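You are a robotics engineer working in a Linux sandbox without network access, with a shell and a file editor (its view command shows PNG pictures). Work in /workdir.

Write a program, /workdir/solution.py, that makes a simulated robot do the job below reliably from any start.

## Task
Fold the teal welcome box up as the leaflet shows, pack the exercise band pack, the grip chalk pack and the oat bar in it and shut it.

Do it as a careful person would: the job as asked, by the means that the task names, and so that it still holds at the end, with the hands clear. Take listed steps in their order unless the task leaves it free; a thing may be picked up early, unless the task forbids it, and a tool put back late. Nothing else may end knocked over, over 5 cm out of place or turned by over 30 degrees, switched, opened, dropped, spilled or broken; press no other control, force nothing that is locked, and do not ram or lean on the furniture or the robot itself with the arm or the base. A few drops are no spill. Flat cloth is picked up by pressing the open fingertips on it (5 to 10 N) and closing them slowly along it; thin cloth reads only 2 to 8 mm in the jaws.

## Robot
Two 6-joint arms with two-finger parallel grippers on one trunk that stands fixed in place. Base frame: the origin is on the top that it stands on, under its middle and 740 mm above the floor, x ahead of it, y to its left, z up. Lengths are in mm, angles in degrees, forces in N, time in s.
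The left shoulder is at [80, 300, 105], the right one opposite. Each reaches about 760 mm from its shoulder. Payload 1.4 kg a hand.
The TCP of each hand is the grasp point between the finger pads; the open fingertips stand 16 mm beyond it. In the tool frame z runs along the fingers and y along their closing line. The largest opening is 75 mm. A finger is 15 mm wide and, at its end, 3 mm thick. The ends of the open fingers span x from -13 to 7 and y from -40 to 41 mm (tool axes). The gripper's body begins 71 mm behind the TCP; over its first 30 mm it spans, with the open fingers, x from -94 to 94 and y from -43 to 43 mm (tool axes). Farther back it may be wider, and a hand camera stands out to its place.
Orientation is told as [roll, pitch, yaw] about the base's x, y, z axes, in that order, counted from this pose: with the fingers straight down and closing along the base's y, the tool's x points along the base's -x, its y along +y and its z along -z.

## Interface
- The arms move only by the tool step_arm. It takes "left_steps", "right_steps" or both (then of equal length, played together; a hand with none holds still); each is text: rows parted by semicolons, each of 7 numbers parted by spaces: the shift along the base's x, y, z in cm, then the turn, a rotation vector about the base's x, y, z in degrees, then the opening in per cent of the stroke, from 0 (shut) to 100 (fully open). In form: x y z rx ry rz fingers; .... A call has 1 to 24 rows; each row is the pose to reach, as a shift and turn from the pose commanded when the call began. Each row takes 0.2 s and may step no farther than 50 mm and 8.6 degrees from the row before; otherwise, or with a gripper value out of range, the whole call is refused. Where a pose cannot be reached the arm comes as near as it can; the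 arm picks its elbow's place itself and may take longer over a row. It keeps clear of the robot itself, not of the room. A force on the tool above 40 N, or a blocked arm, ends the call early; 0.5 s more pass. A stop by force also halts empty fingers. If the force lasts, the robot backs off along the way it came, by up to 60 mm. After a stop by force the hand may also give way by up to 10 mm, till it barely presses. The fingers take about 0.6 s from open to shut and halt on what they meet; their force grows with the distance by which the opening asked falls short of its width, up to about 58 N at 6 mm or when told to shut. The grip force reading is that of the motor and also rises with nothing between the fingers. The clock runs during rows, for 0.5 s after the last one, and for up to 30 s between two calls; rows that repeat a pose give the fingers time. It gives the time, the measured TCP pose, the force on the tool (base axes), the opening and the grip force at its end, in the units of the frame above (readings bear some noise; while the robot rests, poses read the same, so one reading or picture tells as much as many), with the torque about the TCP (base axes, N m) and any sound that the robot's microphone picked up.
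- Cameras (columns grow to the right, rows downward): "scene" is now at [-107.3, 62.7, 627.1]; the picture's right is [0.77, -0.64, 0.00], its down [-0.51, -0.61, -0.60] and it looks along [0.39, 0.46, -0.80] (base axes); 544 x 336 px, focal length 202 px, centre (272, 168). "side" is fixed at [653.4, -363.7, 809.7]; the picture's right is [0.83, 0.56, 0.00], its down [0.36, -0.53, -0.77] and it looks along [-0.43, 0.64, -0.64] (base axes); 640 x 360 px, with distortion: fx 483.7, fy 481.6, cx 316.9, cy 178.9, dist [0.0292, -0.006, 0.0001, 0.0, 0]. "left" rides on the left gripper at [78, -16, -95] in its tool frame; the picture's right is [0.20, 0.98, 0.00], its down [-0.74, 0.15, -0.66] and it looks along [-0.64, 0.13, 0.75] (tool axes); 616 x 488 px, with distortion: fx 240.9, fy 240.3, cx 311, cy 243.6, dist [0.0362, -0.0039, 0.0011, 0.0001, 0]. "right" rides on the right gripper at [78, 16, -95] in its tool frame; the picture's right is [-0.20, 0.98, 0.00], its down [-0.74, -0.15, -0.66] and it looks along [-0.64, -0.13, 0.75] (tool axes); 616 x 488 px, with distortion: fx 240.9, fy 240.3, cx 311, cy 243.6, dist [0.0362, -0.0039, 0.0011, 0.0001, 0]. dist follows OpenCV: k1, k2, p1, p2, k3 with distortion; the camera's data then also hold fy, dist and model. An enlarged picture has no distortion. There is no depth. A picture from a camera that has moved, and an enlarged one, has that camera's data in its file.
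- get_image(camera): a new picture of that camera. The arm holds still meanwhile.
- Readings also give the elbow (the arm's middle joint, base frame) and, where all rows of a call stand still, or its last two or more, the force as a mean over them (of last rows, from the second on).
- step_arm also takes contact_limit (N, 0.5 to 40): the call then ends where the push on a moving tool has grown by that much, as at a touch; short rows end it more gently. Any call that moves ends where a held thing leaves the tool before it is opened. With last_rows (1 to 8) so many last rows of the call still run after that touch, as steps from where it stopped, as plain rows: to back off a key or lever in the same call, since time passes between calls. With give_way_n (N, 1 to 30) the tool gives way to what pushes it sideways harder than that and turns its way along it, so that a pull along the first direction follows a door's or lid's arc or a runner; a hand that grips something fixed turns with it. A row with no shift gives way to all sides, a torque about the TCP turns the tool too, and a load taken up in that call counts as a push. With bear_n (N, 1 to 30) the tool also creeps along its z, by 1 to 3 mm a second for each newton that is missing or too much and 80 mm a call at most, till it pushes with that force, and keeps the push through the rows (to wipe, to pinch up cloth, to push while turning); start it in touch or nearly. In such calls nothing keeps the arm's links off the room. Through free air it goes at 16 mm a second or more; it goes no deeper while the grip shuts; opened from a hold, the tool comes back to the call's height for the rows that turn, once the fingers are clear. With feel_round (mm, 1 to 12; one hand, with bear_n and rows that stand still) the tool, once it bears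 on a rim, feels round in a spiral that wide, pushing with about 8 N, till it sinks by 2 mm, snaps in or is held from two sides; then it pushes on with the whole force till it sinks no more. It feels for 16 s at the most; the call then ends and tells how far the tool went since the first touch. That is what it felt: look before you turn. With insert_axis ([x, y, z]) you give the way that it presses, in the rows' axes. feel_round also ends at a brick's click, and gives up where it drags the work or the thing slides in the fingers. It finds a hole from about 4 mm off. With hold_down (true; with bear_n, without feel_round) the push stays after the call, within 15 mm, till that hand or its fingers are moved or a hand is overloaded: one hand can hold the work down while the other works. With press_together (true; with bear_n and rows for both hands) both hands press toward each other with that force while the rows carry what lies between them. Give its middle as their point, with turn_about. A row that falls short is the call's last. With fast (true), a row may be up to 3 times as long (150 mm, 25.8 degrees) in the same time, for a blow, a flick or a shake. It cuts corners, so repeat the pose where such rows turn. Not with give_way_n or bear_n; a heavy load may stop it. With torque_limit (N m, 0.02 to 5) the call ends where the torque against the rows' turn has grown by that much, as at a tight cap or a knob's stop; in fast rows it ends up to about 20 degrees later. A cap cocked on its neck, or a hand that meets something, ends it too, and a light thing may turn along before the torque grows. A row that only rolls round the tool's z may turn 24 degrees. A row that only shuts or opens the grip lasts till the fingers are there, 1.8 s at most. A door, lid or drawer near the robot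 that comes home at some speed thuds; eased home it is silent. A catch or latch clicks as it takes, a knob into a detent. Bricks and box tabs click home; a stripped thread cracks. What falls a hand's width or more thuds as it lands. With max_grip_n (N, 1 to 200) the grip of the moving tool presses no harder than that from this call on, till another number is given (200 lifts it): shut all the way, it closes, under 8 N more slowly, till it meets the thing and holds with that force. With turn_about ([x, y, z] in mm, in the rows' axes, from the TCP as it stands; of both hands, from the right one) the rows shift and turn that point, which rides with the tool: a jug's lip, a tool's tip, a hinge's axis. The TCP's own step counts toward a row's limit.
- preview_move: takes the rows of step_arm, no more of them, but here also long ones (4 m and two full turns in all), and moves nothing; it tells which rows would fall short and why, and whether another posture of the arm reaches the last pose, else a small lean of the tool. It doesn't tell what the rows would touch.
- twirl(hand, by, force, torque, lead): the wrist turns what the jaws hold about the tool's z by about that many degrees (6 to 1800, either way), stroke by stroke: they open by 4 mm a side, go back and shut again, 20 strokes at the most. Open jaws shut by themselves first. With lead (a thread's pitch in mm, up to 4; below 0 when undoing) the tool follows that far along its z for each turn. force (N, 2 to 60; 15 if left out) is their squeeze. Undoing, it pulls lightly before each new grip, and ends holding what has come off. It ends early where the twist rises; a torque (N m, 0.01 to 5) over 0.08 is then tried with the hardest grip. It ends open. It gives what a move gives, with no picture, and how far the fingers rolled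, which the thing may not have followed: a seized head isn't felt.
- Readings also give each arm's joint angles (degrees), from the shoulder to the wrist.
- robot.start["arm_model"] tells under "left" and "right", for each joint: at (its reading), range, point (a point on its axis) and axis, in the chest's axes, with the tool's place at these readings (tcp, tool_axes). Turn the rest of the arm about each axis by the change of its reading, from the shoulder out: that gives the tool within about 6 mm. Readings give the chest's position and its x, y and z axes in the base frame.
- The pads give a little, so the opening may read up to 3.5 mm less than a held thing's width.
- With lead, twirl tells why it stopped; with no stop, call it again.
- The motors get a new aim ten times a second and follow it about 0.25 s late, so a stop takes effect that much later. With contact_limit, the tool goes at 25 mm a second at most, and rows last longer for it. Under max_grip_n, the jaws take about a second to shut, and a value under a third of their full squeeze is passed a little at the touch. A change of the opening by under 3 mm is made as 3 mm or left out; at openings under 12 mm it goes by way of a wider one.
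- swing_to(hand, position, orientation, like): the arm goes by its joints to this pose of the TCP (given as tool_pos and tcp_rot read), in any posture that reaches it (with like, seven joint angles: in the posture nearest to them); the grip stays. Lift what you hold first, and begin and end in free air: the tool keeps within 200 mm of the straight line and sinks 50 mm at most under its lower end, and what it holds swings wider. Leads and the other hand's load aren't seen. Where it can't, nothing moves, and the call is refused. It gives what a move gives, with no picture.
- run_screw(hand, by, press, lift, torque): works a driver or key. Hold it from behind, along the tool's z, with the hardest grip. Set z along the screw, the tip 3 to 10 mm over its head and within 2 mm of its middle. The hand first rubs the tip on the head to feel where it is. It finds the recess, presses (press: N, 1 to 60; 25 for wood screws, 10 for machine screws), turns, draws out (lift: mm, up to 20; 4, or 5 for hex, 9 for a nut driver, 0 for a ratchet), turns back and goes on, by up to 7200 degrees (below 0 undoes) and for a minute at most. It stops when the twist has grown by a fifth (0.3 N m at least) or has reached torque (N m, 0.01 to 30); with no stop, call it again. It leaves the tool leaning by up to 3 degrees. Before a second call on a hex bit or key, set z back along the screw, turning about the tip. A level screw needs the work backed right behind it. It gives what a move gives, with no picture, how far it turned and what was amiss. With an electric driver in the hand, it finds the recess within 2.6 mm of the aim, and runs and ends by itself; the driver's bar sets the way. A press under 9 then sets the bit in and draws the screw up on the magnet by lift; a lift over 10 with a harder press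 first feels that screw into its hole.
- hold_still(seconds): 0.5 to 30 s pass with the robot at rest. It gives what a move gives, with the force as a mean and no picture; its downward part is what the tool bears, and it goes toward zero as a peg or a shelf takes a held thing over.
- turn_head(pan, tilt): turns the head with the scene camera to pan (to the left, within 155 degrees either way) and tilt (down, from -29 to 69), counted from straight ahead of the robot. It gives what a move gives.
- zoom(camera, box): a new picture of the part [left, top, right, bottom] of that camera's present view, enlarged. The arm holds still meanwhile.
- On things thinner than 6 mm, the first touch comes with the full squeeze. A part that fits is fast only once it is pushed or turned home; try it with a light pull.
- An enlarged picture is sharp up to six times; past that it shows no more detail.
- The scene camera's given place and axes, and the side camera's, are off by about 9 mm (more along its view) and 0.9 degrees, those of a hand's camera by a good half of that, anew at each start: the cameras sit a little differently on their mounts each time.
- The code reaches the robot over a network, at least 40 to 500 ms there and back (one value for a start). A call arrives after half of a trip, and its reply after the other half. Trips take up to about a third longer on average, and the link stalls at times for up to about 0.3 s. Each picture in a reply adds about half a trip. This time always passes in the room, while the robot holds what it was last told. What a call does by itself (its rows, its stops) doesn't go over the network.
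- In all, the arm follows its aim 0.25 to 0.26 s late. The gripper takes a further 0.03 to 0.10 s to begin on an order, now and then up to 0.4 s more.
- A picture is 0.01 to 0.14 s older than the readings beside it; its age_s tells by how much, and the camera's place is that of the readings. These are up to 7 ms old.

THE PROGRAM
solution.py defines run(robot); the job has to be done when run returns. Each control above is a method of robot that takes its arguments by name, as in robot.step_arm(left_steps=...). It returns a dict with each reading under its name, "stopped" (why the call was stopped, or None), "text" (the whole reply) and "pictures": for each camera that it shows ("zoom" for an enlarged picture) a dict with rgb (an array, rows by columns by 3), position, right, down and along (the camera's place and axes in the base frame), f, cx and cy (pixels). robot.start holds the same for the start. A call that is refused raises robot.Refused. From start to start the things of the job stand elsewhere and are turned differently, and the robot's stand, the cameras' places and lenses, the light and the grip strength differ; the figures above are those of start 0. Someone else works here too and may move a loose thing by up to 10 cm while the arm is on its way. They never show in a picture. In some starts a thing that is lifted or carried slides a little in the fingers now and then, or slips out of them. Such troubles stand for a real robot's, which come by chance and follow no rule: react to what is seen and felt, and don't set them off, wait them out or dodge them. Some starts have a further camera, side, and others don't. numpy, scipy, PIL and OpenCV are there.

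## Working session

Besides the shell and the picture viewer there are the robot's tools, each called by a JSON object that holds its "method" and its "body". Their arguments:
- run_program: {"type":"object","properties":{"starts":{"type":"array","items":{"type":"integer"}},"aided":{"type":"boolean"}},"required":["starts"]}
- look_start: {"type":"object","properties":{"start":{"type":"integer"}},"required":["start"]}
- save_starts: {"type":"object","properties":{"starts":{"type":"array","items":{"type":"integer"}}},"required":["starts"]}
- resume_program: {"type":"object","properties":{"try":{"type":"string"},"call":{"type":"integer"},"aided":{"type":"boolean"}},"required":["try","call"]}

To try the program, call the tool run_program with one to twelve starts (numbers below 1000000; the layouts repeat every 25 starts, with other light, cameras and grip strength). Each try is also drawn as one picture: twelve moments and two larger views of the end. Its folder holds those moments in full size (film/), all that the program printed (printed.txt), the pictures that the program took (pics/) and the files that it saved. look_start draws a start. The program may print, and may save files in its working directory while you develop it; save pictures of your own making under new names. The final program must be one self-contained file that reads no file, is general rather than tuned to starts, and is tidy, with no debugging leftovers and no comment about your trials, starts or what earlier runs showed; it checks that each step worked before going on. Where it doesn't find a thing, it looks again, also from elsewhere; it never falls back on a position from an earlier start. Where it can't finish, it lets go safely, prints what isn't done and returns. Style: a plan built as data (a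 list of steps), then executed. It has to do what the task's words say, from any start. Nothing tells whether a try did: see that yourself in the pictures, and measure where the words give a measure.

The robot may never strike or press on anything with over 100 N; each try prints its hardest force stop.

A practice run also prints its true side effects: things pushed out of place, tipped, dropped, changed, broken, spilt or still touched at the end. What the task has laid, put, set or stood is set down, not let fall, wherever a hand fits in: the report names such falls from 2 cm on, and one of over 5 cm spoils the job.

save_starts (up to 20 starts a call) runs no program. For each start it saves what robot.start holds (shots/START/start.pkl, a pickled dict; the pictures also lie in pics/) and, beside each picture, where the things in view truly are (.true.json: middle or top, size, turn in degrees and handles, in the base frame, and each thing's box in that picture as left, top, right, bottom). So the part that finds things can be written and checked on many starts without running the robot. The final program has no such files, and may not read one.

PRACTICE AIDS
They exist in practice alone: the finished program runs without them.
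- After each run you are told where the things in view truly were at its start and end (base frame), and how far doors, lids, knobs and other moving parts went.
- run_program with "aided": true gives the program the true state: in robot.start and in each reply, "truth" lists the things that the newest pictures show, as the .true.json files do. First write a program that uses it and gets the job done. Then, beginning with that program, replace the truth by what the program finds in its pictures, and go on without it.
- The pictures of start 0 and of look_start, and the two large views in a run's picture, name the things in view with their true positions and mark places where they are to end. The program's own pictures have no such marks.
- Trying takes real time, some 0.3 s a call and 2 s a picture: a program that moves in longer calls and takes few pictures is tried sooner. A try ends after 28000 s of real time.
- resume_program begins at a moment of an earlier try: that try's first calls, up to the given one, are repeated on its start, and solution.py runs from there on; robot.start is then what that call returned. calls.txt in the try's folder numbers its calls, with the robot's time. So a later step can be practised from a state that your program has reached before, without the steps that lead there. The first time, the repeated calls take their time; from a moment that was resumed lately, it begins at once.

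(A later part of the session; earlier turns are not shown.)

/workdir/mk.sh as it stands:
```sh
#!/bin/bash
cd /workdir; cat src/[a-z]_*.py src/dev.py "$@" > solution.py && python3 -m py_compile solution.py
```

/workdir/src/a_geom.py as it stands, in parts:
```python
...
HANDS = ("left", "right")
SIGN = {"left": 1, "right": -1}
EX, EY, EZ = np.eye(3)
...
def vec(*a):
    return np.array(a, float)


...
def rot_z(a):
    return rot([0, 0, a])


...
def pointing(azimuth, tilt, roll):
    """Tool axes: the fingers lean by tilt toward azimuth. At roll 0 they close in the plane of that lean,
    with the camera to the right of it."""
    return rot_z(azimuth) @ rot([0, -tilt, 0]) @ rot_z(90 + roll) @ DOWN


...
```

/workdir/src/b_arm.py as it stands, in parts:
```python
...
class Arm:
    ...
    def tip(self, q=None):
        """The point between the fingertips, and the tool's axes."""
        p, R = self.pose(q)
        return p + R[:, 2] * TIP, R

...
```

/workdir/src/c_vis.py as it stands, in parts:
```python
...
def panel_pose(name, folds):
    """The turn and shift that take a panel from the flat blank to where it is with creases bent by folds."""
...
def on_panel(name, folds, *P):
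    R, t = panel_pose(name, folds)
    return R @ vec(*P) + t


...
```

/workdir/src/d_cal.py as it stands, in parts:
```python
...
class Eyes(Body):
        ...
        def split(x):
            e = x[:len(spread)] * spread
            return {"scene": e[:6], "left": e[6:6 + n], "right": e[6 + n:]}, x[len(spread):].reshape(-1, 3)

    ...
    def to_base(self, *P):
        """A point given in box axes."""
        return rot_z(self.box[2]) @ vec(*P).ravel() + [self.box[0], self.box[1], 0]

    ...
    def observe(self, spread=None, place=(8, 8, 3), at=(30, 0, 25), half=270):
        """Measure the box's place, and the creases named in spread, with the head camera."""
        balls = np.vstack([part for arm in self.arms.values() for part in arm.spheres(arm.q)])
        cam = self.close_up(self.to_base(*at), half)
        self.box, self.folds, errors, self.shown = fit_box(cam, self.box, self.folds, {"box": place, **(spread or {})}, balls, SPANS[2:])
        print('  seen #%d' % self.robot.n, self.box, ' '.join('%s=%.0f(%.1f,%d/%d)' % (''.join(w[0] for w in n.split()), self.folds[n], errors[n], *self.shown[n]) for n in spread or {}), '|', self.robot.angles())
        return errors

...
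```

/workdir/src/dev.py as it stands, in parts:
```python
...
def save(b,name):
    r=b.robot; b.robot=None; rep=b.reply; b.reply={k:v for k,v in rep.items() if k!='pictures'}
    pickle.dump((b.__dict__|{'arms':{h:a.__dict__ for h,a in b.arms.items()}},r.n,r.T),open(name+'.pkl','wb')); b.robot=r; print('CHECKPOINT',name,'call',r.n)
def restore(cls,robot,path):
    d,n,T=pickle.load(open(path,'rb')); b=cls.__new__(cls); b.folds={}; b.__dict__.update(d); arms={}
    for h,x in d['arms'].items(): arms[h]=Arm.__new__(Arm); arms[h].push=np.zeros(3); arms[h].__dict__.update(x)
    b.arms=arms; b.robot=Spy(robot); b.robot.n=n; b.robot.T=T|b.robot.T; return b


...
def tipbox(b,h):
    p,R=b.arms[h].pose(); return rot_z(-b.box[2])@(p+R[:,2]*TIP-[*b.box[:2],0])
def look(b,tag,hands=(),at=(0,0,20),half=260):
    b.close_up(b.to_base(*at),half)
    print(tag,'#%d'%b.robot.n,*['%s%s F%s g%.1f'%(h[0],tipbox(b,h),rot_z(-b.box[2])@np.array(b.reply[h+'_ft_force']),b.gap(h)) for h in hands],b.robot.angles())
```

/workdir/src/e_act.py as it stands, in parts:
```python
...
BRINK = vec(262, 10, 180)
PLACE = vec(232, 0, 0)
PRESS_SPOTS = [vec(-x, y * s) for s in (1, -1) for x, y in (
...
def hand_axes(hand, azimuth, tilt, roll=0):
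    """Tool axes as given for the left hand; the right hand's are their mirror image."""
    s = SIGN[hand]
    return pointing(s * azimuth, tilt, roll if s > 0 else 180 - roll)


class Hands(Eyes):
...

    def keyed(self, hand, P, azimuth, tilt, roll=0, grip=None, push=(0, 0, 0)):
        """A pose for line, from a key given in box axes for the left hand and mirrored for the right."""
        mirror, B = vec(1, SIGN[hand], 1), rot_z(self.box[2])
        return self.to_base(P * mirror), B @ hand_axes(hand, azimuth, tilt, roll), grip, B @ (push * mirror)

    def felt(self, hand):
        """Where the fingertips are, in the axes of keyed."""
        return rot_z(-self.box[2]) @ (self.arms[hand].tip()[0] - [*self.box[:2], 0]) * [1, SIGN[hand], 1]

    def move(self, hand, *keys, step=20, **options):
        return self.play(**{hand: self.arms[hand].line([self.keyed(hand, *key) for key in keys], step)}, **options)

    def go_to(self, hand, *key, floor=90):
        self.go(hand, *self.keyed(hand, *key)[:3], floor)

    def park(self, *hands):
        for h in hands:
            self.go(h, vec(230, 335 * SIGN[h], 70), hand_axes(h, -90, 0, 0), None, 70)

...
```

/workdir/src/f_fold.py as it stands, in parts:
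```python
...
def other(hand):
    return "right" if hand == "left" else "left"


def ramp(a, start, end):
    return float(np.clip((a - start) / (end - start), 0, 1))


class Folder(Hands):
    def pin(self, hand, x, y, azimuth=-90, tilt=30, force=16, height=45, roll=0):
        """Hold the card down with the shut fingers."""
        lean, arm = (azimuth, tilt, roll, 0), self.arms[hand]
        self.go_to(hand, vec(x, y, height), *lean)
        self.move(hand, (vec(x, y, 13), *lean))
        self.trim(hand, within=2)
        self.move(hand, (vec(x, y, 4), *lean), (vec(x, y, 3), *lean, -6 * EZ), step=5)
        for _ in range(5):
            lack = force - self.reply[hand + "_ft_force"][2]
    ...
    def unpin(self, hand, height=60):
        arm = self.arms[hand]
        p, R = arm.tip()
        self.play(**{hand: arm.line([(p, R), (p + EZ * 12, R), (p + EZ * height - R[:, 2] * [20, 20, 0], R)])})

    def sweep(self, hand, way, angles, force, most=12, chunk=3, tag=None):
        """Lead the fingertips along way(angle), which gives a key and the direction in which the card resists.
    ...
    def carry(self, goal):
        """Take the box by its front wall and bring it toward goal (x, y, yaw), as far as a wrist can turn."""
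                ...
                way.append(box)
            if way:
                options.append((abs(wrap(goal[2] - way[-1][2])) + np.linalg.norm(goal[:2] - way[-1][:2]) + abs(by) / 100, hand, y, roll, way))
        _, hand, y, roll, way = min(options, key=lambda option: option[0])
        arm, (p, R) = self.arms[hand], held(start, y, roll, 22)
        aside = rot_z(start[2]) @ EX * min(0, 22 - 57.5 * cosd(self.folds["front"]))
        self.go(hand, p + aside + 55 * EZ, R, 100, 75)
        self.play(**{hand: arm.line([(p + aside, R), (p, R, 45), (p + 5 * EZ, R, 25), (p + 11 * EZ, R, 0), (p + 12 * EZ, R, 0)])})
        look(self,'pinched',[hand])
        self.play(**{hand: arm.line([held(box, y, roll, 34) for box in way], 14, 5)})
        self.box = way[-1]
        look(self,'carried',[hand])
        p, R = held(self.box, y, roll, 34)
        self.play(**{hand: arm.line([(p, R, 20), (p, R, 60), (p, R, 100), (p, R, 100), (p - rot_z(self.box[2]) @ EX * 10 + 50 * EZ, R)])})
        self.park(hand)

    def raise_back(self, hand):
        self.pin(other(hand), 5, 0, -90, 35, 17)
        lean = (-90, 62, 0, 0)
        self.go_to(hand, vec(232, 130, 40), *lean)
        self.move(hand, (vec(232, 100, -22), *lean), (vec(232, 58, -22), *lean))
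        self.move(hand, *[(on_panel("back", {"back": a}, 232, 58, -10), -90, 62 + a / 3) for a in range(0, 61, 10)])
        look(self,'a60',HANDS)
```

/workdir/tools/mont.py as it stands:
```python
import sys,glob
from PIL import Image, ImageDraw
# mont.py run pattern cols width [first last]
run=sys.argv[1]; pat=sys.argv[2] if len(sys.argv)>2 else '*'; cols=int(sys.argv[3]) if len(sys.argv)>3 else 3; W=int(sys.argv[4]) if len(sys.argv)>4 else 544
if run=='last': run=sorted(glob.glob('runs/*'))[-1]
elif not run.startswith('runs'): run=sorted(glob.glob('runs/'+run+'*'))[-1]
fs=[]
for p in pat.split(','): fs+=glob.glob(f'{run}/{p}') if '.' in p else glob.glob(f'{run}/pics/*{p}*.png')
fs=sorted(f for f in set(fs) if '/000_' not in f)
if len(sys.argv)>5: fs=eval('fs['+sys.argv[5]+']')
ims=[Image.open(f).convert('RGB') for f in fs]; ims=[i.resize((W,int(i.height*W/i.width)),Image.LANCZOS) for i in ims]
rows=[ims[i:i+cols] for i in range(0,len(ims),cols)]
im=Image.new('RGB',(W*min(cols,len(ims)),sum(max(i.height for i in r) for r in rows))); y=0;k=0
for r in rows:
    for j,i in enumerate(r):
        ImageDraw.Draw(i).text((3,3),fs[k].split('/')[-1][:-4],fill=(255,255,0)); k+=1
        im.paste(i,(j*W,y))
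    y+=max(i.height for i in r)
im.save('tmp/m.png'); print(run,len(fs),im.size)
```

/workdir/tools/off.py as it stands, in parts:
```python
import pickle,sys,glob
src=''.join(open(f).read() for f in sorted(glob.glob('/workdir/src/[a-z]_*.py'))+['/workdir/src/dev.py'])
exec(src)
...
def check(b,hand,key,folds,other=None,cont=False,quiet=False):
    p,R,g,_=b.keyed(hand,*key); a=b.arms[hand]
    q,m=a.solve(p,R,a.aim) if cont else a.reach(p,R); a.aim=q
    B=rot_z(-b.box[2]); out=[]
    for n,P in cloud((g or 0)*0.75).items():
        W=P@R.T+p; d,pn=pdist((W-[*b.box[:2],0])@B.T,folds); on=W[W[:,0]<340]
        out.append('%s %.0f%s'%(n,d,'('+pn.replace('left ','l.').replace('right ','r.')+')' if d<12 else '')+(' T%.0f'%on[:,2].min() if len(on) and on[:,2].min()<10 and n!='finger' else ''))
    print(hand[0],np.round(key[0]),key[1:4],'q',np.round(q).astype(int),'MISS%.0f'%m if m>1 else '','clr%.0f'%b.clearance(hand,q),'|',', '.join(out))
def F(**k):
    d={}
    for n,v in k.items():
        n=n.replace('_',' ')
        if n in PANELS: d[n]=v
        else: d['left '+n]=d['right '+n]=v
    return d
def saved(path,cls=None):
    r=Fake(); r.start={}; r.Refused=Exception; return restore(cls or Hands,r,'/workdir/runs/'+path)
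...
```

```bash
cd /workdir; cat >> tools/off.py <<'E'
def tipfor(name,folds,point,lean):
    R,t=panel_pose(name,folds); n=R@EZ; A=hand_axes('left',*lean)
    return R@vec(*point,0)+t-n*(6.5*abs(n@A[:,0])+3*abs(n@A[:,1]))
E
cat > tmp/t1.py <<'E'
exec(open('/workdir/tools/off.py').read())
b=saved('031_start0/turned.pkl'); b.box=vec(268,0,0)
print('front ear')
for e,az,tilt,roll in ((0,-40,50,0),(0,-40,45,0),(0,-30,45,180),(0,-40,45,150),(0,-20,45,180),(0,-45,45,0),(0,-60,50,0),(45,-50,45,0),(90,-70,40,0),(130,-90,40,0)):
    f=F(front=54,back=52,lid=5); f['left front ear']=e
    check(b,'left',(tipfor('left front ear',f,(-88,124),(az,tilt,roll)),az,tilt,roll,0),f)
print('back ear')
for e,az,tilt,roll in ((0,-125,50,0),(0,-125,50,30),(0,-120,55,30),(45,-110,55,20),(90,-100,55,20),(130,-90,55,20),(130,-90,55,0)):
    f=F(front=54,back=52,lid=5); f['left back ear']=e; f['left front ear']=60
    check(b,'left',(tipfor('left back ear',f,(88,124),(az,tilt,roll)),az,tilt,roll,0),f)
print('pin')
for k in ((-90,15,90),(-90,15,-90),(-60,20,60),(-60,20,-90),(-60,20,90),(-30,25,0),(-30,25,180)):
  check(b,'right',(vec(-5,0,3),*k,0),F(front=52,back=92,lid=10))
E
python3 tmp/t1.py
```

```text
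front ear
l [-80. 124.  25.] (-40, 50, 0) q [ 42 -68 174  29  92  92] MISS5 clr14 | finger 1(l.front ear), body 74, cam 86, bar 78
l [-80. 124.  25.] (-40, 45, 0) q [ 42 -62 171  29  91  91]  clr21 | finger 0(l.front ear), body 73, cam 84, bar 81
l [-80. 124.  25.] (-30, 45, 180) q [ 88 -29 160  24 127 -41]  clr33 | finger 1(l.front ear), body 71, cam 87, bar 78
l [-81. 124.  24.] (-40, 45, 150) q [ 89 -43 170  23 122 -80]  clr20 | finger 0(l.front ear), body 73, cam 85, bar 87
l [-79. 124.  25.] (-20, 45, 180) q [ 89 -20 154  29 131 -28]  clr48 | finger 1(l.front ear), body 71, cam 88, bar 74
l [-80. 124.  24.] (-45, 45, 0) q [ 35 -59 171  27  83  83]  clr18 | finger -0(l.front ear), body 73, cam 85, bar 75
l [-81. 124.  24.] (-60, 50, 0) q [ 18 -48 172  18  59  60]  clr1 | finger -0(l.front ear), body 63, cam 87, bar 58
l [-54. 116.  43.] (-50, 45, 0) q [ 26 -44 164  21  74  73]  clr44 | finger 2(l.front ear), body 75, cam 83, bar 76
l [-42.  91.  52.] (-70, 40, 0) q [ 25 -21 148  25  63  53]  clr94 | finger 5(l.front ear), body 77, cam 84, bar 88
l [-47.  64.  49.] (-90, 40, 0) q [ 29  -6 136  30  56  36]  clr113 | finger 7(l.front ear), body 72, cam 75, bar 64
back ear
l [ 81. 124.  23.] (-125, 50, 0) q [ 12  48  74  86  46 -34]  clr127 | finger -0(l.back ear), body 7(l.wing), cam 67, bar 7(l.wing)
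l [ 82. 124.  23.] (-125, 50, 30) q [10 50 74 85 47 -7]  clr103 | finger -0(l.back ear), body 19, cam 60, bar 39
l [ 82. 124.  23.] (-120, 55, 30) q [ 8 50 78 83 41 -6]  clr106 | finger -1(l.back ear), body 30, cam 64, bar 47
l [ 57. 118.  42.] (-110, 55, 20) q [ 7 35 97 68 37 -2]  clr117 | finger 4(l.back ear), body 26, cam 80, bar 25
l [44. 88. 52.] (-100, 55, 20) q [ 11  23 114  46  35  21]  clr136 | finger 8(l.back ear), body 24, cam 80, bar 9(l.wing)
l [49. 64. 49.] (-90, 55, 20) q [ 14  16 125  23  38  44]  clr160 | finger 8(l.back ear), body 23, cam 49, bar 1(l.wing)
l [49. 64. 49.] (-90, 55, 0) q [ 16  15 123  24  38  26]  clr153 | finger 9(l.back ear), body 25, cam 45, bar 0(l.wing)
pin
r [-5.  0.  3.] (-90, 15, 90) q [ 41  12 121  37  73 116] MISS42 clr70 | finger 9(floor), body -1(tuck), cam 6(lid), bar 3(lid)
r [-5.  0.  3.] (-90, 15, -90) q [ 58  18 106  39  83 -32]  clr52 | finger 9(floor), body -1(tuck), cam 14, bar -1(lid)
r [-5.  0.  3.] (-60, 20, 60) q [ 42   5 131  24  77 116] MISS49 clr75 | finger 8(floor), body 18, cam 29, bar 21
r [-5.  0.  3.] (-60, 20, -90) q [ 58  13 114  30  90  -2]  clr63 | finger 8(floor), body 2(lid), cam 8(front), bar -1(lid)
r [-5.  0.  3.] (-60, 20, 90) q [ 31  11 127  33  63 116] MISS108 clr90 | finger 8(floor), body 2(lid), cam -1(lid), bar 4(front)
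r [-5.  0.  3.] (-30, 25, 0) q [ 57   1 133  20 102 115]  clr71 | finger 9(floor), body 15, cam 23, bar -1(r.wing)
r [-5.  0.  3.] (-30, 25, 180) q [ 72  11 121  25 107 -51]  clr71 | finger 9(floor), body 15, cam 9(r.wing), bar 17
```

```bash
cd /workdir; cat > tmp/t1.py <<'E'
exec(open('/workdir/tools/off.py').read())
b=saved('031_start0/turned.pkl'); b.box=vec(268,0,0)
print('front ear')
for e,az,tilt,roll in ((0,-10,28,190),(0,-10,35,190),(45,-30,30,210),(90,-60,28,240),(130,-90,25,270)):
    f=F(front=54,back=52,lid=5); f['left front ear']=e
    check(b,'left',(tipfor('left front ear',f,(-88,124),(az,tilt,roll)),az,tilt,roll,0),f)
print('pin')
for k in ((-20,28,200),(-35,30,200),(-35,30,215),(-45,30,200)):
  check(b,'right',(vec(-15,-20,3),*k,0),F(front=52,back=92,lid=20))
print('back')
for a,X,az,tilt,roll,off in ((0,232,-90,62,0,22),(20,225,-90,68,0,12),(40,190,-98,72,0,10),(60,150,-105,75,0,8),(80,118,-110,72,0,6),(92,108,-112,68,0,5)):
    check(b,'left',(on_panel('back',{'back':a},X,62,-off),az,tilt,roll,0),F(front=50,back=a,lid=5))
E
python3 tmp/t1.py
```

```text
front ear
l [-78. 124.  26.] (-10, 28, 190) q [ 74 -12 139  43 115 -18]  clr50 | finger -1(l.front ear), body 64, cam 87, bar 64
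l [-78. 124.  26.] (-10, 35, 190) q [ 79 -13 143  39 122 -14]  clr41 | finger -1(l.front ear), body 66, cam 88, bar 66
l [-56. 118.  42.] (-30, 30, 210) q [ 65 -21 142  37 107 -28]  clr64 | finger -0(l.front ear), body 71, cam 92, bar 76
l [-42.  93.  52.] (-60, 28, 240) q [ 52 -18 136  37  86 -36]  clr97 | finger 4(l.front ear), body 75, cam 90, bar 82
l [-46.  65.  49.] (-90, 25, 270) q [ 49  -5 124  44  74 -38]  clr125 | finger 7(l.front ear), body 77, cam 86, bar 88
pin
r [-15. -20.   3.] (-20, 28, 200) q [ 74  17 111  30 113 -20]  clr-16 | finger 7(floor), body 5(front), cam 12(r.front ear), bar 20
r [-15. -20.   3.] (-35, 30, 200) q [ 74  11 121  19 109 -35]  clr7 | finger 6(floor), body 9(front), cam 26, bar 21
r [-15. -20.   3.] (-35, 30, 215) q [ 72  12 119  20 108 -22]  clr-8 | finger 5(floor), body 1(front), cam 8(r.front ear), bar 25
r [-15. -20.   3.] (-45, 30, 200) q [ 72   8 125  15 104 -46]  clr11 | finger 6(floor), body 12(front), cam 20, bar 21
back
l [232.  62. -22.] (-90, 62, 0) q [ 9 60 68 37 30 18]  clr157 | finger 9(l.wing), body 16, cam 18, bar 64
l [219.  62.  47.] (-90, 68, 0) q [ 8 51 73 38 24 21]  clr158 | finger 4(lid), body 24, cam 28, bar 67
l [166.  62.  80.] (-98, 72, 0) q [ 9 47 75 57 19  3]  clr156 | finger -1(l.wing), body 23, cam 34, bar 57
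l [110.  62.  80.] (-105, 75, 0) q [ 11  46  80  73  16 -17]  clr135 | finger -1(l.wing), body 14, cam 35, bar 54
l [72. 62. 63.] (-110, 72, 0) q [ 13  44  87  74  20 -23]  clr97 | finger 1(lid), body 9(l.wing), cam 26, bar 66
l [59. 62. 56.] (-112, 68, 0) q [ 14  41  90  70  24 -20]  clr83 | finger 1(lid), body 10(l.wing), cam 20, bar 79
```

```bash
cd /workdir; sed -i 's/^PLACE = vec(232, 0, 0)/PLACE = vec(268, 0, 0)/' src/e_act.py; python3 - <<'E'
s=open('src/f_fold.py').read()
s=s.replace('''class Folder(Hands):
''','''def between(table, a):
    """The row of a table, less its first column, where that column is a."""
    table = np.array(table, float)
    return [np.interp(a, table[:, 0], column) for column in table.T[1:]]


def touching(name, folds, point, lean):
    """The key that sets the shut fingertips on the outer face of a panel, and that face's inward normal."""
    R, t = panel_pose(name, folds)
    n, A = R @ EZ, pointing(*lean)
    return (R @ vec(*point, 0) + t - n * (6.5 * abs(n @ A[:, 0]) + 3 * abs(n @ A[:, 1])), *lean, 0, np.zeros(3)), n


class Folder(Hands):
    def mine(self, hand):
        """The creases' angles, with the hand's own side called left."""
        swap = {hand: "left", other(hand): "right"}
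        return {" ".join(swap.get(word, word) for word in name.split()): a for name, a in self.folds.items()}

''')
s=s[:s.index('    def raise_back')]+'''    def raise_back(self, hand):
        table = [(0, 232, 12, -90, 62), (20, 225, 10, -90, 68), (40, 190, 10, -98, 72), (60, 150, 8, -105, 75), (80, 118, 6, -110, 72),
                 (94, 108, 5, -112, 68)]

        def way(a):
            x, below, azimuth, tilt = between(table, a)
            R, t = panel_pose("back", {"back": a})
            return (R @ vec(x, 62, -below) + t, azimuth, tilt, 0, 0, R @ EZ * 260 * ramp(a, 0, 25) / (x - 54)), R @ EZ

        self.pin(other(hand), -15, 0, -45, 30, 17, roll=200)
        self.go_to(hand, vec(240, 135, 40), -90, 62, 0, 0)
        self.move(hand, (vec(240, 110, -22), -90, 62), (vec(232, 62, -22), -90, 62))
        self.sweep(hand, way, np.linspace(0, 96, 18), 0, 3, tag='back')
        self.move(hand, *[(way(a)[0][0], *way(a)[0][1:3]) for a in (85, 70, 55)])
        self.move(hand, (self.felt(hand) + [20, 20, -10], -100, 72), (self.felt(hand) + [20, 110, 0], -100, 72))
        self.unpin(other(hand))
        self.folds["back"] = 52

    def fold_ear(self, hand, wall, end=130):
        name, folds = f"left {wall} ear", self.mine(hand)
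        folds[wall] += 4
        point, table = {"front": ((-86, 124), [(0, -10, 35, 190), (45, -30, 30, 210), (90, -60, 28, 240), (130, -90, 25, 270)]),
                        "back": ((86, 124), [(0, -122, 52, 30), (45, -110, 55, 20), (90, -100, 55, 20), (130, -90, 55, 20)])}[wall]

        def way(a):
            return touching(name, {**folds, name: a}, point, between(table, a))

        key, n = way(0)
        self.go_to(hand, key[0] * [1, 1, 0] - n * [30, 30, 0] + [0, 20, 60], *key[1:5])
        self.move(hand, (key[0] - n * [28, 28, 4] + [0, 10, 0], *key[1:5]), (key[0] - n * [14, 14, 4], *key[1:5]))
        self.sweep(hand, way, np.linspace(0, end, 15), 2, 5, tag=wall)
        key, n = way(50)
        self.move(hand, *[way(a)[0] for a in (100, 80, 65)], (key[0] - n * 10, *key[1:]), (key[0] + [0, 25, 25], *key[1:]))
        self.folds[f"{hand} {wall} ear"] = 55
'''
s=s.replace('''        self.box = way[-1]
''','''        self.box = way[-1].copy()
''').replace("look(self,'pinched',[hand])\n        ","").replace("        look(self,'carried',[hand])\n","")
open('src/f_fold.py','w').write(s)
E
cat > exp/e12.py <<'E'
def run(robot):
    b=restore(Folder,robot,'/workdir/runs/031_start0/turned.pkl'); L=b.arms['left']; A=b.arms['right']
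    b.carry(PLACE-[12,0,0]); b.observe({'front':5},(15,15,5))
    b.raise_back('left'); b.park(*HANDS); b.observe({'front':5,'back':10,'lid':10},at=(50,0,50)); save(b,'back')
    b.pin('right',-5,0,-70,30,14,roll=0)
    for w in ('front','back'):
        b.fold_ear('left',w); b.observe({'front':5,'back':5,'lid':5,f'left {w} ear':15})
    save(b,'ears')
E
./mk.sh exp/e12.py
```

```text
(no output)
```

{"method": "resume_program", "body": {"try": "031_start0", "call": 118, "aided": true}}

```text
start 0: the program crashed; ended at 274 s after 54 calls; force stops 0; side effects: welcome is still touched; picture: runs/032_start0/film.png
truly, at the start (base frame, mm): teal welcome box middle [217.0, 220.0, 2.0], turned 87.0 degrees; exercise band pack middle [54.0, 572.0, 17.0], turned 91.0 degrees; teal welcome box inside top [213.0, 220.0, 3.0], turned 87.0 degrees; grip chalk pack middle [143.0, 567.0, 17.0], turned 87.0 degrees; oat bar middle [228.0, 563.0, 16.0], turned 84.0 degrees; teal welcome box right front ear middle [304.0, 323.0, 2.0], turned to -0.0 degrees (shut 90.0, open 0.0); teal welcome box front wall middle [299.0, 215.0, 2.0], turned to 0.0 degrees (shut 90.0, open 0.0); teal welcome box right outer wall middle [223.0, 337.0, 2.0], turned to -0.0 degrees (shut 90.0, open 0.0); teal welcome box right wall top middle [225.0, 369.0, 2.0], turned to 0.0 degrees (shut 90.0, open 0.0); teal welcome box right inner wall middle [227.0, 401.0, 2.0], turned to 0.0 degrees (shut 90.0, open 0.0); teal welcome box left front ear middle [292.0, 106.0, 2.0], turned to -0.0 degrees (shut 90.0, open 0.0); teal welcome box right back ear middle [141.0, 333.0, 2.0], turned to 0.0 degrees (shut 90.0, open 0.0); teal welcome box left outer wall middle [210.0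, 102.0, 2.0], turned to -0.0 degrees (shut 90.0, open 0.0); teal welcome box back wall middle [133.0, 225.0, 2.0], turned to -0.0 degrees (shut 90.0, open 0.0); teal welcome box left wall top middle [208.0, 70.0, 2.0], turned to 0.0 degrees (shut 90.0, open 0.0); teal welcome box left inner wall middle [206.0, 38.0, 2.0], turned to 0.0 degrees (shut 90.0, open 0.0)
truly, at the end (base frame, mm): teal welcome box middle [271.0, 1.0, 2.0], turned -88.0 degrees; exercise band pack middle [54.0, 572.0, 17.0], turned 91.0 degrees; teal welcome box inside top [275.0, 1.0, 3.0], turned -88.0 degrees; grip chalk pack middle [143.0, 567.0, 17.0], turned 87.0 degrees; oat bar middle [228.0, 563.0, 16.0], turned 84.0 degrees; teal welcome box front wall middle [198.0, -2.0, 23.0], turned to 49.9 degrees (shut 90.0, open 0.0); teal welcome box left front ear middle [195.0, 106.0, 23.0], turned to 1.3 degrees (shut 90.0, open 0.0); teal welcome box back wall middle [354.0, 5.0, 4.0], turned to 4.9 degrees (shut 90.0, open 0.0); teal welcome box left wall top middle [264.0, 151.0, 2.0], turned to 0.1 degrees (shut 90.0, open 0.0); teal welcome box left outer wall middle [266.0, 118.0, 2.0], turned to 0.1 degrees (shut 90.0, open 0.0); teal welcome box left inner wall middle [263.0, 183.0, 2.0], turned to 0.0 degrees (shut 90.0, open 0.0); teal welcome box right outer wall middle [276.0, -116.0, 2.0], turned to 0.0 degrees (shut 90.0, open 0.0); teal welcome box right front ear middle [204.0, -111.0, 23.0], turned to 0.2 degrees (shut 90.0, open 0.0); teal welcome box right back ear middle [357.0, -104.0, 4.0], turned to 0.8 degrees (shut 90.0, open 0.0); teal welcome box right wall top middle [277.0, -149.0, 2.0], turned to -0.1 degrees (shut 90.0, open 0.0); teal welcome box lid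 middle [397.0, 7.0, 57.0], turned to 68.9 degrees (shut 90.0, open 0.0)
truly, parts that move: teal welcome box right front ear turns from 90 (shut) to 0 (open) degrees: -0 at the start, -0 to 0.2 on the way, 0.2 at the end; teal welcome box front wall turns from 90 (shut) to 0 (open) degrees: 0 at the start, 0 to 88 on the way, 49.9 at the end; teal welcome box right outer wall turns from 90 (shut) to 0 (open) degrees: -0 at the start, -0 to 0.3 on the way, 0 at the end; teal welcome box right wall top turns from 90 (shut) to 0 (open) degrees: 0 at the start, -0.1 to 0 on the way, -0.1 at the end; teal welcome box right inner wall turns from 90 (shut) to 0 (open) degrees: 0 at the start, 0 to 0.1 on the way, 0.1 at the end; teal welcome box left front ear turns from 90 (shut) to 0 (open) degrees: -0 at the start, -0 to 8.8 on the way, 1.3 at the end; teal welcome box right back ear turns from 90 (shut) to 0 (open) degrees: 0 at the start, 0 to 0.8 on the way, 0.8 at the end; teal welcome box left outer wall turns from 90 (shut) to 0 (open) degrees: -0 at the start, -0 to 2.7 on the way, 0.1 at the end
0.2] g0.0 box 271,1,2 y2 t0 bw=18 fw=50 l=13
back 45 f0.7 lag-9.5 #139 l[155.1  61.4 101.2] F[6.  0.9 1. ] g0.0 box 270,1,2 y3 t0 bw=14 fw=50 l=54
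back 62 f0.0 lag-3.4 #141 l[105.9  60.3  87.1] F[6.7 0.6 0. ] g0.0 box 270,1,2 y3 t0 bw=18 fw=50 l=84
back 79 f0.0 lag-9.8 #143 l[65.  59.6 70.1] F[6.1 0.4 0.4] g0.0 box 271,1,2 y3 t0 bw=12 fw=50 l=126
back 96 f0.0 lag-3.5 #145 l[50.2 60.9 66.6] F[7.3 1.3 2.4] g0.0 box 271,1,2 y3 t0 bw=11 fw=50 l=134 tf=-5
  seen #151 [269.5  -0.6   2.5] f=50(0.3,36/36) b=67(0.9,2/6) l=-9(4.1,0/4) | box 271,1,2 y3 t0 bw?=5 fw?=50 l?=69
CHECKPOINT back call 151
  TEXT 159 left hand out of reach, approached as far as the arm can: row 13 (row 13: the arm would meet the robot's body; short by 6.0 mm and 3.0 degrees)
  TEXT 160 left hand out of reach, approached as far as the arm can: row 1 (row 1: the arm would meet the robot's body; short by 21.0 mm and 5.0 degrees)
front 18 f2.0 lag-1.8 #162 l[-62.8 139.1  36.1] F[-3.4  2.3  5. ] g0.0 box 271,1,2 y2 t0 bw=5 fw=55 lfe=9 l=69
front 46 f1.7 lag-12.9 #164 l[-47.5 109.9  48.4] F[-0.9 -0.4 -0.7] g0.0 box 271,1,2 y2 t0 bw=5 fw=50 l=69
front 74 f0.4 lag-4.0 #166 l[-40.6 100.6  51.3] F[-1.6  2.  -1.6] g0.0 box 271,1,2 y2 t0 bw=5 fw=50 l=69
front 102 f0.0 lag1.2 #168 l[-38.7  85.1  51.5] F[-2.1  1.1 -1.4] g0.0 box 271,1,2 y2 t0 bw=5 fw=50 l?=69
front 130 f0.2 lag0.6 #170 l[-43.3  64.8  46.9] F[-2.   1.5 -1.5] g0.0 box 271,1,2 y2 t0 bw=5 fw=50 l=69
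  seen #172 [269.7  -1.7   2.4] f=51(0.7,25/25) b=68(1.7,2/3) l=-8(4.1,0/2) lfe=54(14.9,0/10) | box 271,1,2 y2 t0 bw=5 fw=50 l=69
Traceback (most recent call last):
  File "solution.py", line 1098, in run
    b.fold_ear('left',w); b.observe({'front':5,'back':5,'lid':5,f'left {w} ear':15})
    ~~~~~~~~~~^^^^^^^^^^
  File "solution.py", line 1041, in fold_ear
    self.go_to(hand, key[0] * [1, 1, 0] - n * [30, 30, 0] + [0, 20, 60], *key[1:5])
    ~~~~~~~~~~^^^^^^^^^^^^^^^^^^^^^^^^^^^^^^^^^^^^^^^^^^^^^^^^^^^^^^^^^^^^^^^^^^^^^
  File "solution.py", line 849, in go_to
    self.go(hand, *self.keyed(hand, *key)[:3], floor)
    ~~~~~~~^^^^^^^^^^^^^^^^^^^^^^^^^^^^^^^^^^^^^^^^^^
  File "solution.py", line 833, in go
    raise Trouble(f"the {hand} arm does not reach {np.round(p)}")
<run_path>.Trouble: the left arm does not reach [364. 146.  60.]
```

```bash
cd /workdir; ls runs | tail -3; head -12 runs/032_start0/printed.txt | cut -c1-220; python3 tools/mont.py 032 zoom 3 544 "-15:-6"
```

```text
030_start0
031_start0
032_start0
  seen #124 [269.3  -1.4   2.3] f=50(0.3,36/36) | box 270,1,2 y3 t0 fw?=50
back 11 f0.0 lag4.6 #135 l[231.2  63.5  19.6] F[ 6.2 -0.3 -1.1] g0.0 box 271,1,2 y2 t0 bw=6 fw=50 l=4
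back 28 f0.6 lag0.3 #137 l[206.4  64.2  69.9] F[ 8.2  2.2 -0.2] g0.0 box 271,1,2 y2 t0 bw=18 fw=50 l=13
back 45 f0.7 lag-9.5 #139 l[155.1  61.4 101.2] F[6.  0.9 1. ] g0.0 box 270,1,2 y3 t0 bw=14 fw=50 l=54
back 62 f0.0 lag-3.4 #141 l[105.9  60.3  87.1] F[6.7 0.6 0. ] g0.0 box 270,1,2 y3 t0 bw=18 fw=50 l=84
back 79 f0.0 lag-9.8 #143 l[65.  59.6 70.1] F[6.1 0.4 0.4] g0.0 box 271,1,2 y3 t0 bw=12 fw=50 l=126
back 96 f0.0 lag-3.5 #145 l[50.2 60.9 66.6] F[7.3 1.3 2.4] g0.0 box 271,1,2 y3 t0 bw=11 fw=50 l=134 tf=-5
  seen #151 [269.5  -0.6   2.5] f=50(0.3,36/36) b=67(0.9,2/6) l=-9(4.1,0/4) | box 271,1,2 y3 t0 bw?=5 fw?=50 l?=69
CHECKPOINT back call 151
  TEXT 159 left hand out of reach, approached as far as the arm can: row 13 (row 13: the arm would meet the robot's body; short by 6.0 mm and 3.0 degrees)
  TEXT 160 left hand out of reach, approached as far as the arm can: row 1 (row 1: the arm would meet the robot's body; short by 21.0 mm and 5.0 degrees)
front 18 f2.0 lag-1.8 #162 l[-62.8 139.1  36.1] F[-3.4  2.3  5. ] g0.0 box 271,1,2 y2 t0 bw=5 fw=55 lfe=9 l=69
runs/032_start0 9 (1632, 1008)
```

View /workdir/tmp/m.png

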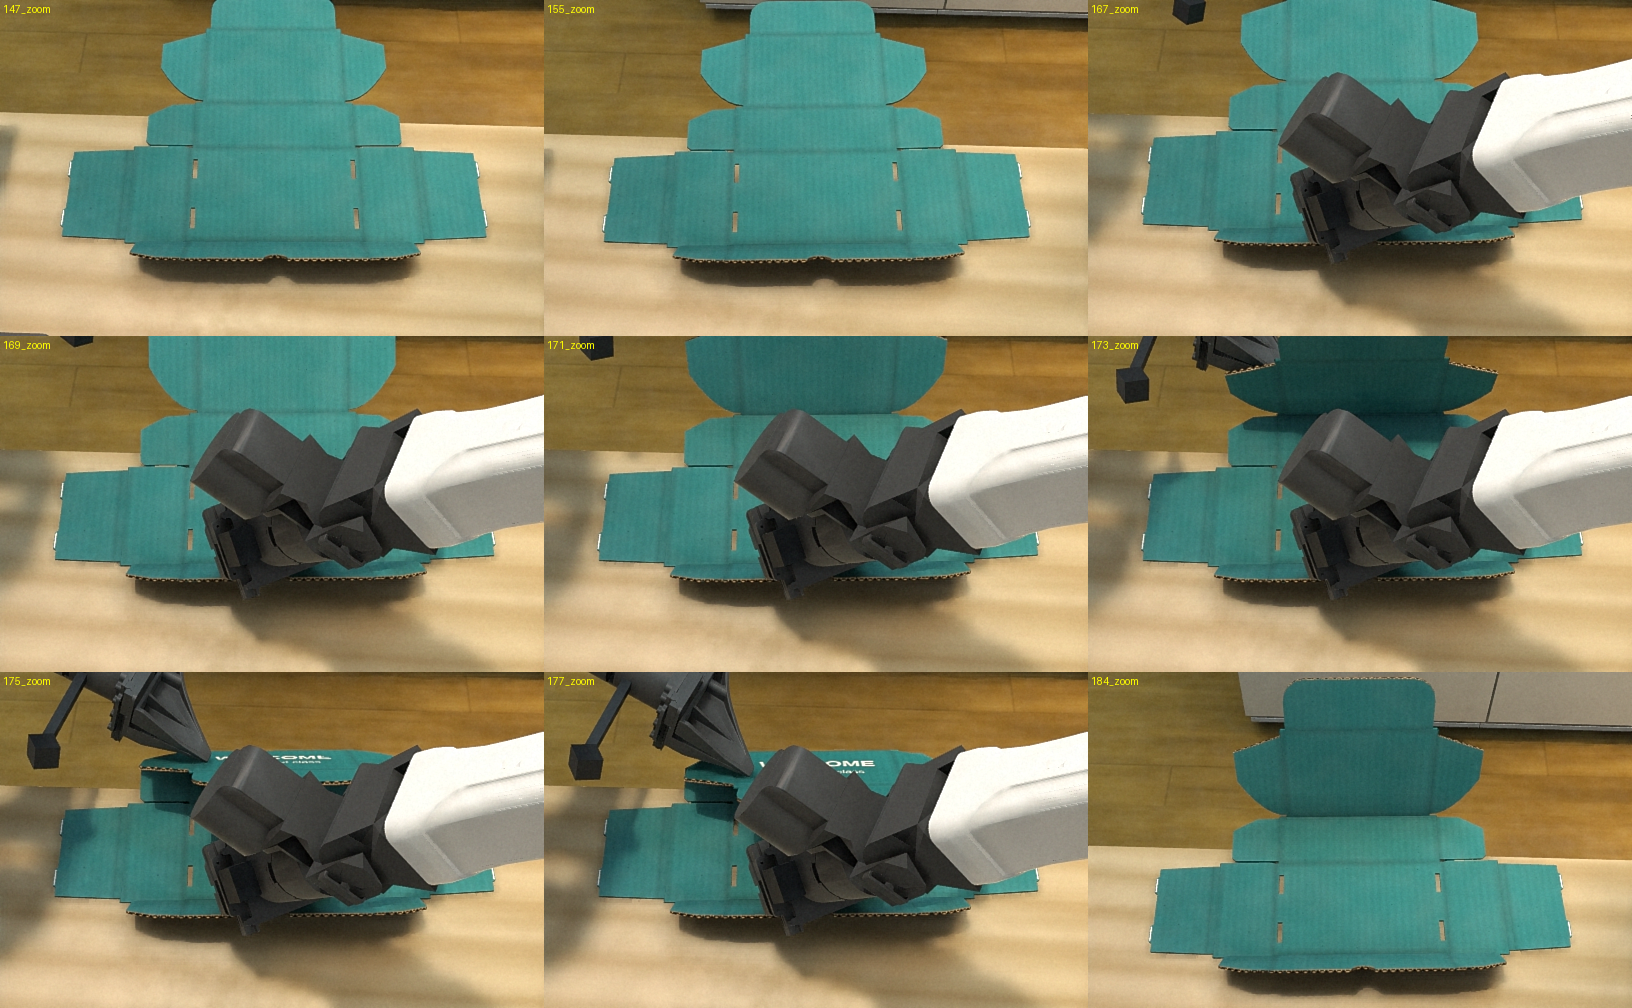

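```bash
cd /workdir
python3 - <<'E'
s=open('src/e_act.py').read()
s=s.replace('''        """A pose for line, from a key given in box axes for the left hand and mirrored for the right."""
        mirror, B = vec(1, SIGN[hand], 1), rot_z(self.box[2])
        return self.to_base(P * mirror), B @ hand_axes(hand, azimuth, tilt, roll), grip, B @ (push * mirror)
''','''        """A pose for line, from a key given in work axes for the left hand and mirrored for the right."""
        mirror, B = vec(1, SIGN[hand], 1), self.work_axes()
        return B @ (P * mirror) + [*self.box[:2], 0], B @ hand_axes(hand, azimuth, tilt, roll), grip, B @ (push * mirror)
''').replace('''        return rot_z(-self.box[2]) @ (self.arms[hand].tip()[0]''','''        return self.work_axes().T @ (self.arms[hand].tip()[0]''')
s=s.replace('''    def keyed(self''','''    def work_axes(self):
        """The box's axes, turned half round if need be so that x points away from the robot."""
        return rot_z((self.box[2] + 90) % 180 - 90)

    def keyed(self''')
open('src/e_act.py','w').write(s)
s=open('src/dev.py').read()
s=s.replace("tipbox(b,h),rot_z(-b.box[2])@np.array(b.reply[h+'_ft_force'])","b.felt(h),b.work_axes().T@np.array(b.reply[h+'_ft_force'])*[1,SIGN[h],1]")
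open('src/dev.py','w').write(s)
s=open('tools/off.py').read()
s=s.replace("B=rot_z(-b.box[2]); out=[]","B=b.work_axes().T; out=[]")
open('tools/off.py','w').write(s)
E
cat > tmp/t1.py <<'E'
exec(open('/workdir/tools/off.py').read())
b=saved('031_start0/turned.pkl'); b.box=vec(268,0,0)
print('wall')
for P,az,tilt in ((vec(125,140,30),-105,62),(vec(122,128,-5),-110,64),(vec(112,105,-20),-110,64),(vec(103,86,-24),-110,64)):
    check(b,'left',(P,az,tilt,0,0),F(front=50))
for a,Y,az,tilt,roll,off in ((0,84,-110,64,0,8),(20,82,-110,66,0,7),(40,80,-110,68,0,6),(60,78,-110,68,0,6),(80,76,-110,68,0,6),(92,74,-110,68,0,6)):
    f=F(front=50,back=a); f['left back ear']=max(0,40-a/2)
    check(b,'left',(on_panel('back',{'back':a},103,Y,-off),az,tilt,roll,0),f)
print('ear')
for e,az,tilt,roll in ((0,-112,65,0),(0,-112,65,20),(0,-116,60,20),(45,-108,62,20),(90,-100,60,20),(130,-90,58,20)):
    f=F(front=54,back=54); f['left back ear']=e
    check(b,'left',(tipfor('left back ear',f,(86,124),(az,tilt,roll)),az,tilt,roll,0),f)
f=F(front=54,back=54)
for P in (vec(100,165,40),vec(100,135,18)): check(b,'left',(P,-112,65,20,0),f)
print('pin')
for k in ((-45,30,200),(-70,25,0),(-90,25,0),(-60,15,220)):
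  for bk in (54,92): check(b,'right',(vec(5,-30,3),*k,0),F(front=52,back=bk,front_ear=65))
E
python3 tmp/t1.py
```

```text
wall
l [125. 140.  30.] (-105, 62, 0) q [  2  50  76  80  31 -27]  clr136 | finger 43, body 75, cam 64, bar 96
l [122. 128.  -5.] (-110, 64, 0) q [  4  59  70  83  31 -33]  clr141 | finger 20, body 64, cam 41 T7, bar 63
l [112. 105. -20.] (-110, 64, 0) q [  8  57  77  73  29 -27]  clr157 | finger 6(l.back ear), body 40, cam 12(l.inner) T-8, bar 35
l [103.  86. -24.] (-110, 64, 0) q [ 10  55  81  66  28 -22]  clr166 | finger -1(l.back ear), body 21, cam -0(l.inner) T-12, bar 14
l [103.  84.  -8.] (-110, 64, 0) q [ 11  53  81  68  28 -22]  clr160 | finger 1(l.back ear), body 26, cam 1(l.inner) T4, bar 19
l [103.  82.  10.] (-110, 66, 0) q [ 10  52  79  72  26 -23]  clr152 | finger -1(l.wing), body 14, cam 16, bar 8(l.wing)
l [96. 80. 27.] (-110, 68, 0) q [ 10  51  80  75  24 -25]  clr144 | finger -1(l.wing), body 3(l.wing), cam 30, bar 3(l.wing)
l [85. 78. 40.] (-110, 68, 0) q [ 11  47  84  74  24 -24]  clr140 | finger -1(l.back ear), body 8(l.wing), cam 43, bar 26
l [70. 76. 48.] (-110, 68, 0) q [ 12  42  90  71  24 -22]  clr137 | finger -0(l.back ear), body 16, cam 38, bar 57
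l [60. 74. 51.] (-110, 68, 0) q [ 12  40  93  68  24 -20]  clr135 | finger 1(l.back ear), body 19, cam 31, bar 73
ear
l [ 80. 124.  22.] (-112, 65, 0) q [  6  49  84  82  30 -36]  clr130 | finger 0(l.back ear), body 38, cam 41, bar 40
l [ 80. 124.  22.] (-112, 65, 20) q [  5  51  84  81  31 -17]  clr111 | finger -1(l.back ear), body 40, cam 51, bar 54
l [ 80. 124.  22.] (-116, 60, 20) q [  6  50  81  82  36 -16]  clr111 | finger -1(l.back ear), body 37, cam 59, bar 44
l [ 55. 118.  41.] (-108, 62, 20) q [ 6 38 99 68 31 -6]  clr113 | finger 5(l.back ear), body 36, cam 69, bar 35
l [41. 88. 50.] (-100, 60, 20) q [ 10  25 115  44  30  19]  clr131 | finger 9(l.back ear), body 26, cam 81, bar 14
l [46. 64. 47.] (-90, 58, 20) q [ 14  16 128  18  35  45]  clr156 | finger 8(l.back ear), body 24, cam 65, bar 4(l.wing)
l [100. 165.  40.] (-112, 65, 20) q [ -1  50  80  86  34 -20] MISS11 clr103 | finger 46, body 85, cam 92, bar 93
l [100. 135.  18.] (-112, 65, 20) q [  3  56  75  86  32 -20]  clr108 | finger 20, body 53, cam 59, bar 75
pin
r [  5. -30.   3.] (-45, 30, 200) q [ 70  11 121  16 103 -48]  clr132 | finger 6(floor), body 19, cam 23, bar 19
r [  5. -30.   3.] (-45, 30, 200) q [ 70  11 121  16 103 -48]  clr132 | finger 6(floor), body 19, cam 8(lid), bar 19
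r [  5. -30.   3.] (-70, 25, 0) q [ 49  12 120  20  82  71]  clr127 | finger 9(floor), body 30, cam 24, bar 24
r [  5. -30.   3.] (-70, 25, 0) q [ 49  12 120  20  82  71]  clr127 | finger 9(floor), body 1(lid), cam 24, bar -1(lid)
r [  5. -30.   3.] (-90, 25, 0) q [ 47  19 111  28  74  49]  clr127 | finger 9(floor), body 38, cam 23, bar -1(lid)
r [  5. -30.   3.] (-90, 25, 0) q [ 47  19 111  28  74  49]  clr127 | finger 9(floor), body -1(lid), cam 23, bar -1(lid)
r [  5. -30.   3.] (-60, 15, 220) q [ 64  20 103  37  92 -46]  clr125 | finger 9(floor), body 46, cam 41, bar 37
r [  5. -30.   3.] (-60, 15, 220) q [ 64  20 103  37  92 -46]  clr125 | finger 9(floor), body 0(lid), cam -1(lid), bar 31
```

```bash
cd /workdir; cat > tmp/t1.py <<'E'
exec(open('/workdir/tools/off.py').read())
b=saved('031_start0/turned.pkl'); b.box=vec(268,0,0)
for roll in (25,45,70):
  print('roll',roll)
  for P,az,tilt in ((vec(125,140,30),-102,60),(vec(122,128,-5),-108,62),(vec(103,86,-22),-110,62)):
    check(b,'left',(P,az,tilt,roll,0),F(front=50))
  for a,Y,az,tilt,off in ((0,84,-110,63,8),(20,82,-110,66,7),(40,80,-110,68,6),(60,78,-110,68,6),(92,74,-110,68,6)):
    f=F(front=50,back=a); f['left back ear']=max(0,40-a/2)
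    check(b,'left',(on_panel('back',{'back':a},103,Y,-off),az,tilt,roll,0),f)
E
python3 tmp/t1.py
```

```text
roll 25
l [125. 140.  30.] (-102, 60, 25) q [ 1 48 83 71 33  3]  clr130 | finger 43, body 70, cam 79, bar 101
l [122. 128.  -5.] (-108, 62, 25) q [ 3 57 76 76 32 -5]  clr127 | finger 19, body 50, cam 47, bar 65
l [103.  86. -22.] (-110, 62, 25) q [ 9 56 83 64 30  3]  clr148 | finger -1(l.back ear), body 22, cam 21, bar 15
l [103.  84.  -8.] (-110, 63, 25) q [ 9 54 82 66 29  2]  clr142 | finger -1(l.back ear), body 28, cam 33, bar 20
l [103.  82.  10.] (-110, 66, 25) q [ 9 54 80 71 27 -1]  clr131 | finger -1(l.back ear), body 10(l.wing), cam 45, bar 8(l.wing)
l [96. 80. 27.] (-110, 68, 25) q [ 9 53 81 74 25 -2]  clr124 | finger -1(l.back ear), body 6(l.wing), cam 47, bar 19
l [85. 78. 40.] (-110, 68, 25) q [10 49 85 73 25 -1]  clr124 | finger -1(l.back ear), body 9(l.wing), cam 41, bar 50
l [60. 74. 51.] (-110, 68, 25) q [11 42 95 68 24  2]  clr122 | finger 0(l.back ear), body 14, cam 20, bar 67
roll 45
l [125. 140.  30.] (-102, 60, 45) q [ 0 48 86 70 33 21]  clr132 | finger 44, body 78, cam 92, bar 101
l [122. 128.  -5.] (-108, 62, 45) q [ 2 58 78 75 33 13]  clr125 | finger 19, body 52, cam 64, bar 66
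l [103.  86. -22.] (-110, 62, 45) q [ 8 56 85 63 31 21]  clr145 | finger -1(l.back ear), body 19, cam 38, bar 15
l [103.  84.  -8.] (-110, 63, 45) q [ 9 55 84 65 30 20]  clr140 | finger -1(l.back ear), body 26, cam 43, bar 20
l [103.  82.  10.] (-110, 66, 45) q [ 8 55 83 70 27 17]  clr130 | finger -1(l.back ear), body 10(l.wing), cam 47, bar 11(l.wing)
l [96. 80. 27.] (-110, 68, 45) q [ 9 53 84 73 25 16]  clr123 | finger -1(l.back ear), body 9(l.wing), cam 50, bar 39
l [85. 78. 40.] (-110, 68, 45) q [ 9 49 88 72 25 17]  clr123 | finger -1(l.wing), body 7(l.wing), cam 27, bar 64
l [60. 74. 51.] (-110, 68, 45) q [10 42 97 67 24 20]  clr125 | finger -0(l.back ear), body 19, cam 14, bar 50
roll 70
l [125. 140.  30.] (-102, 60, 70) q [-2 47 91 68 33 43]  clr154 | finger 44, body 80, cam 110, bar 84
l [122. 128.  -5.] (-108, 62, 70) q [ 1 57 83 73 33 36]  clr144 | finger 20, body 64, cam 81, bar 72
l [103.  86. -22.] (-110, 62, 70) q [ 7 55 90 61 31 44]  clr161 | finger -1(l.back ear), body 21, cam 53, bar 25
l [103.  84.  -8.] (-110, 63, 70) q [ 7 54 89 63 30 43]  clr157 | finger -1(l.back ear), body 24, cam 44, bar 24
l [103.  82.  10.] (-110, 66, 70) q [ 7 54 88 68 27 40]  clr149 | finger -1(l.back ear), body 14, cam 50, bar 34
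l [96. 80. 27.] (-110, 68, 70) q [ 8 52 89 71 26 39]  clr142 | finger -1(l.wing), body 8(l.wing), cam 34, bar 57
l [85. 78. 40.] (-110, 68, 70) q [ 8 48 93 70 25 40]  clr142 | finger -1(l.wing), body 2(l.wing), cam 9(l.wing), bar 48
l [60. 74. 51.] (-110, 68, 70) q [  9  42 102  65  25  42]  clr143 | finger 2(back), body 20, cam 14, bar 30
```

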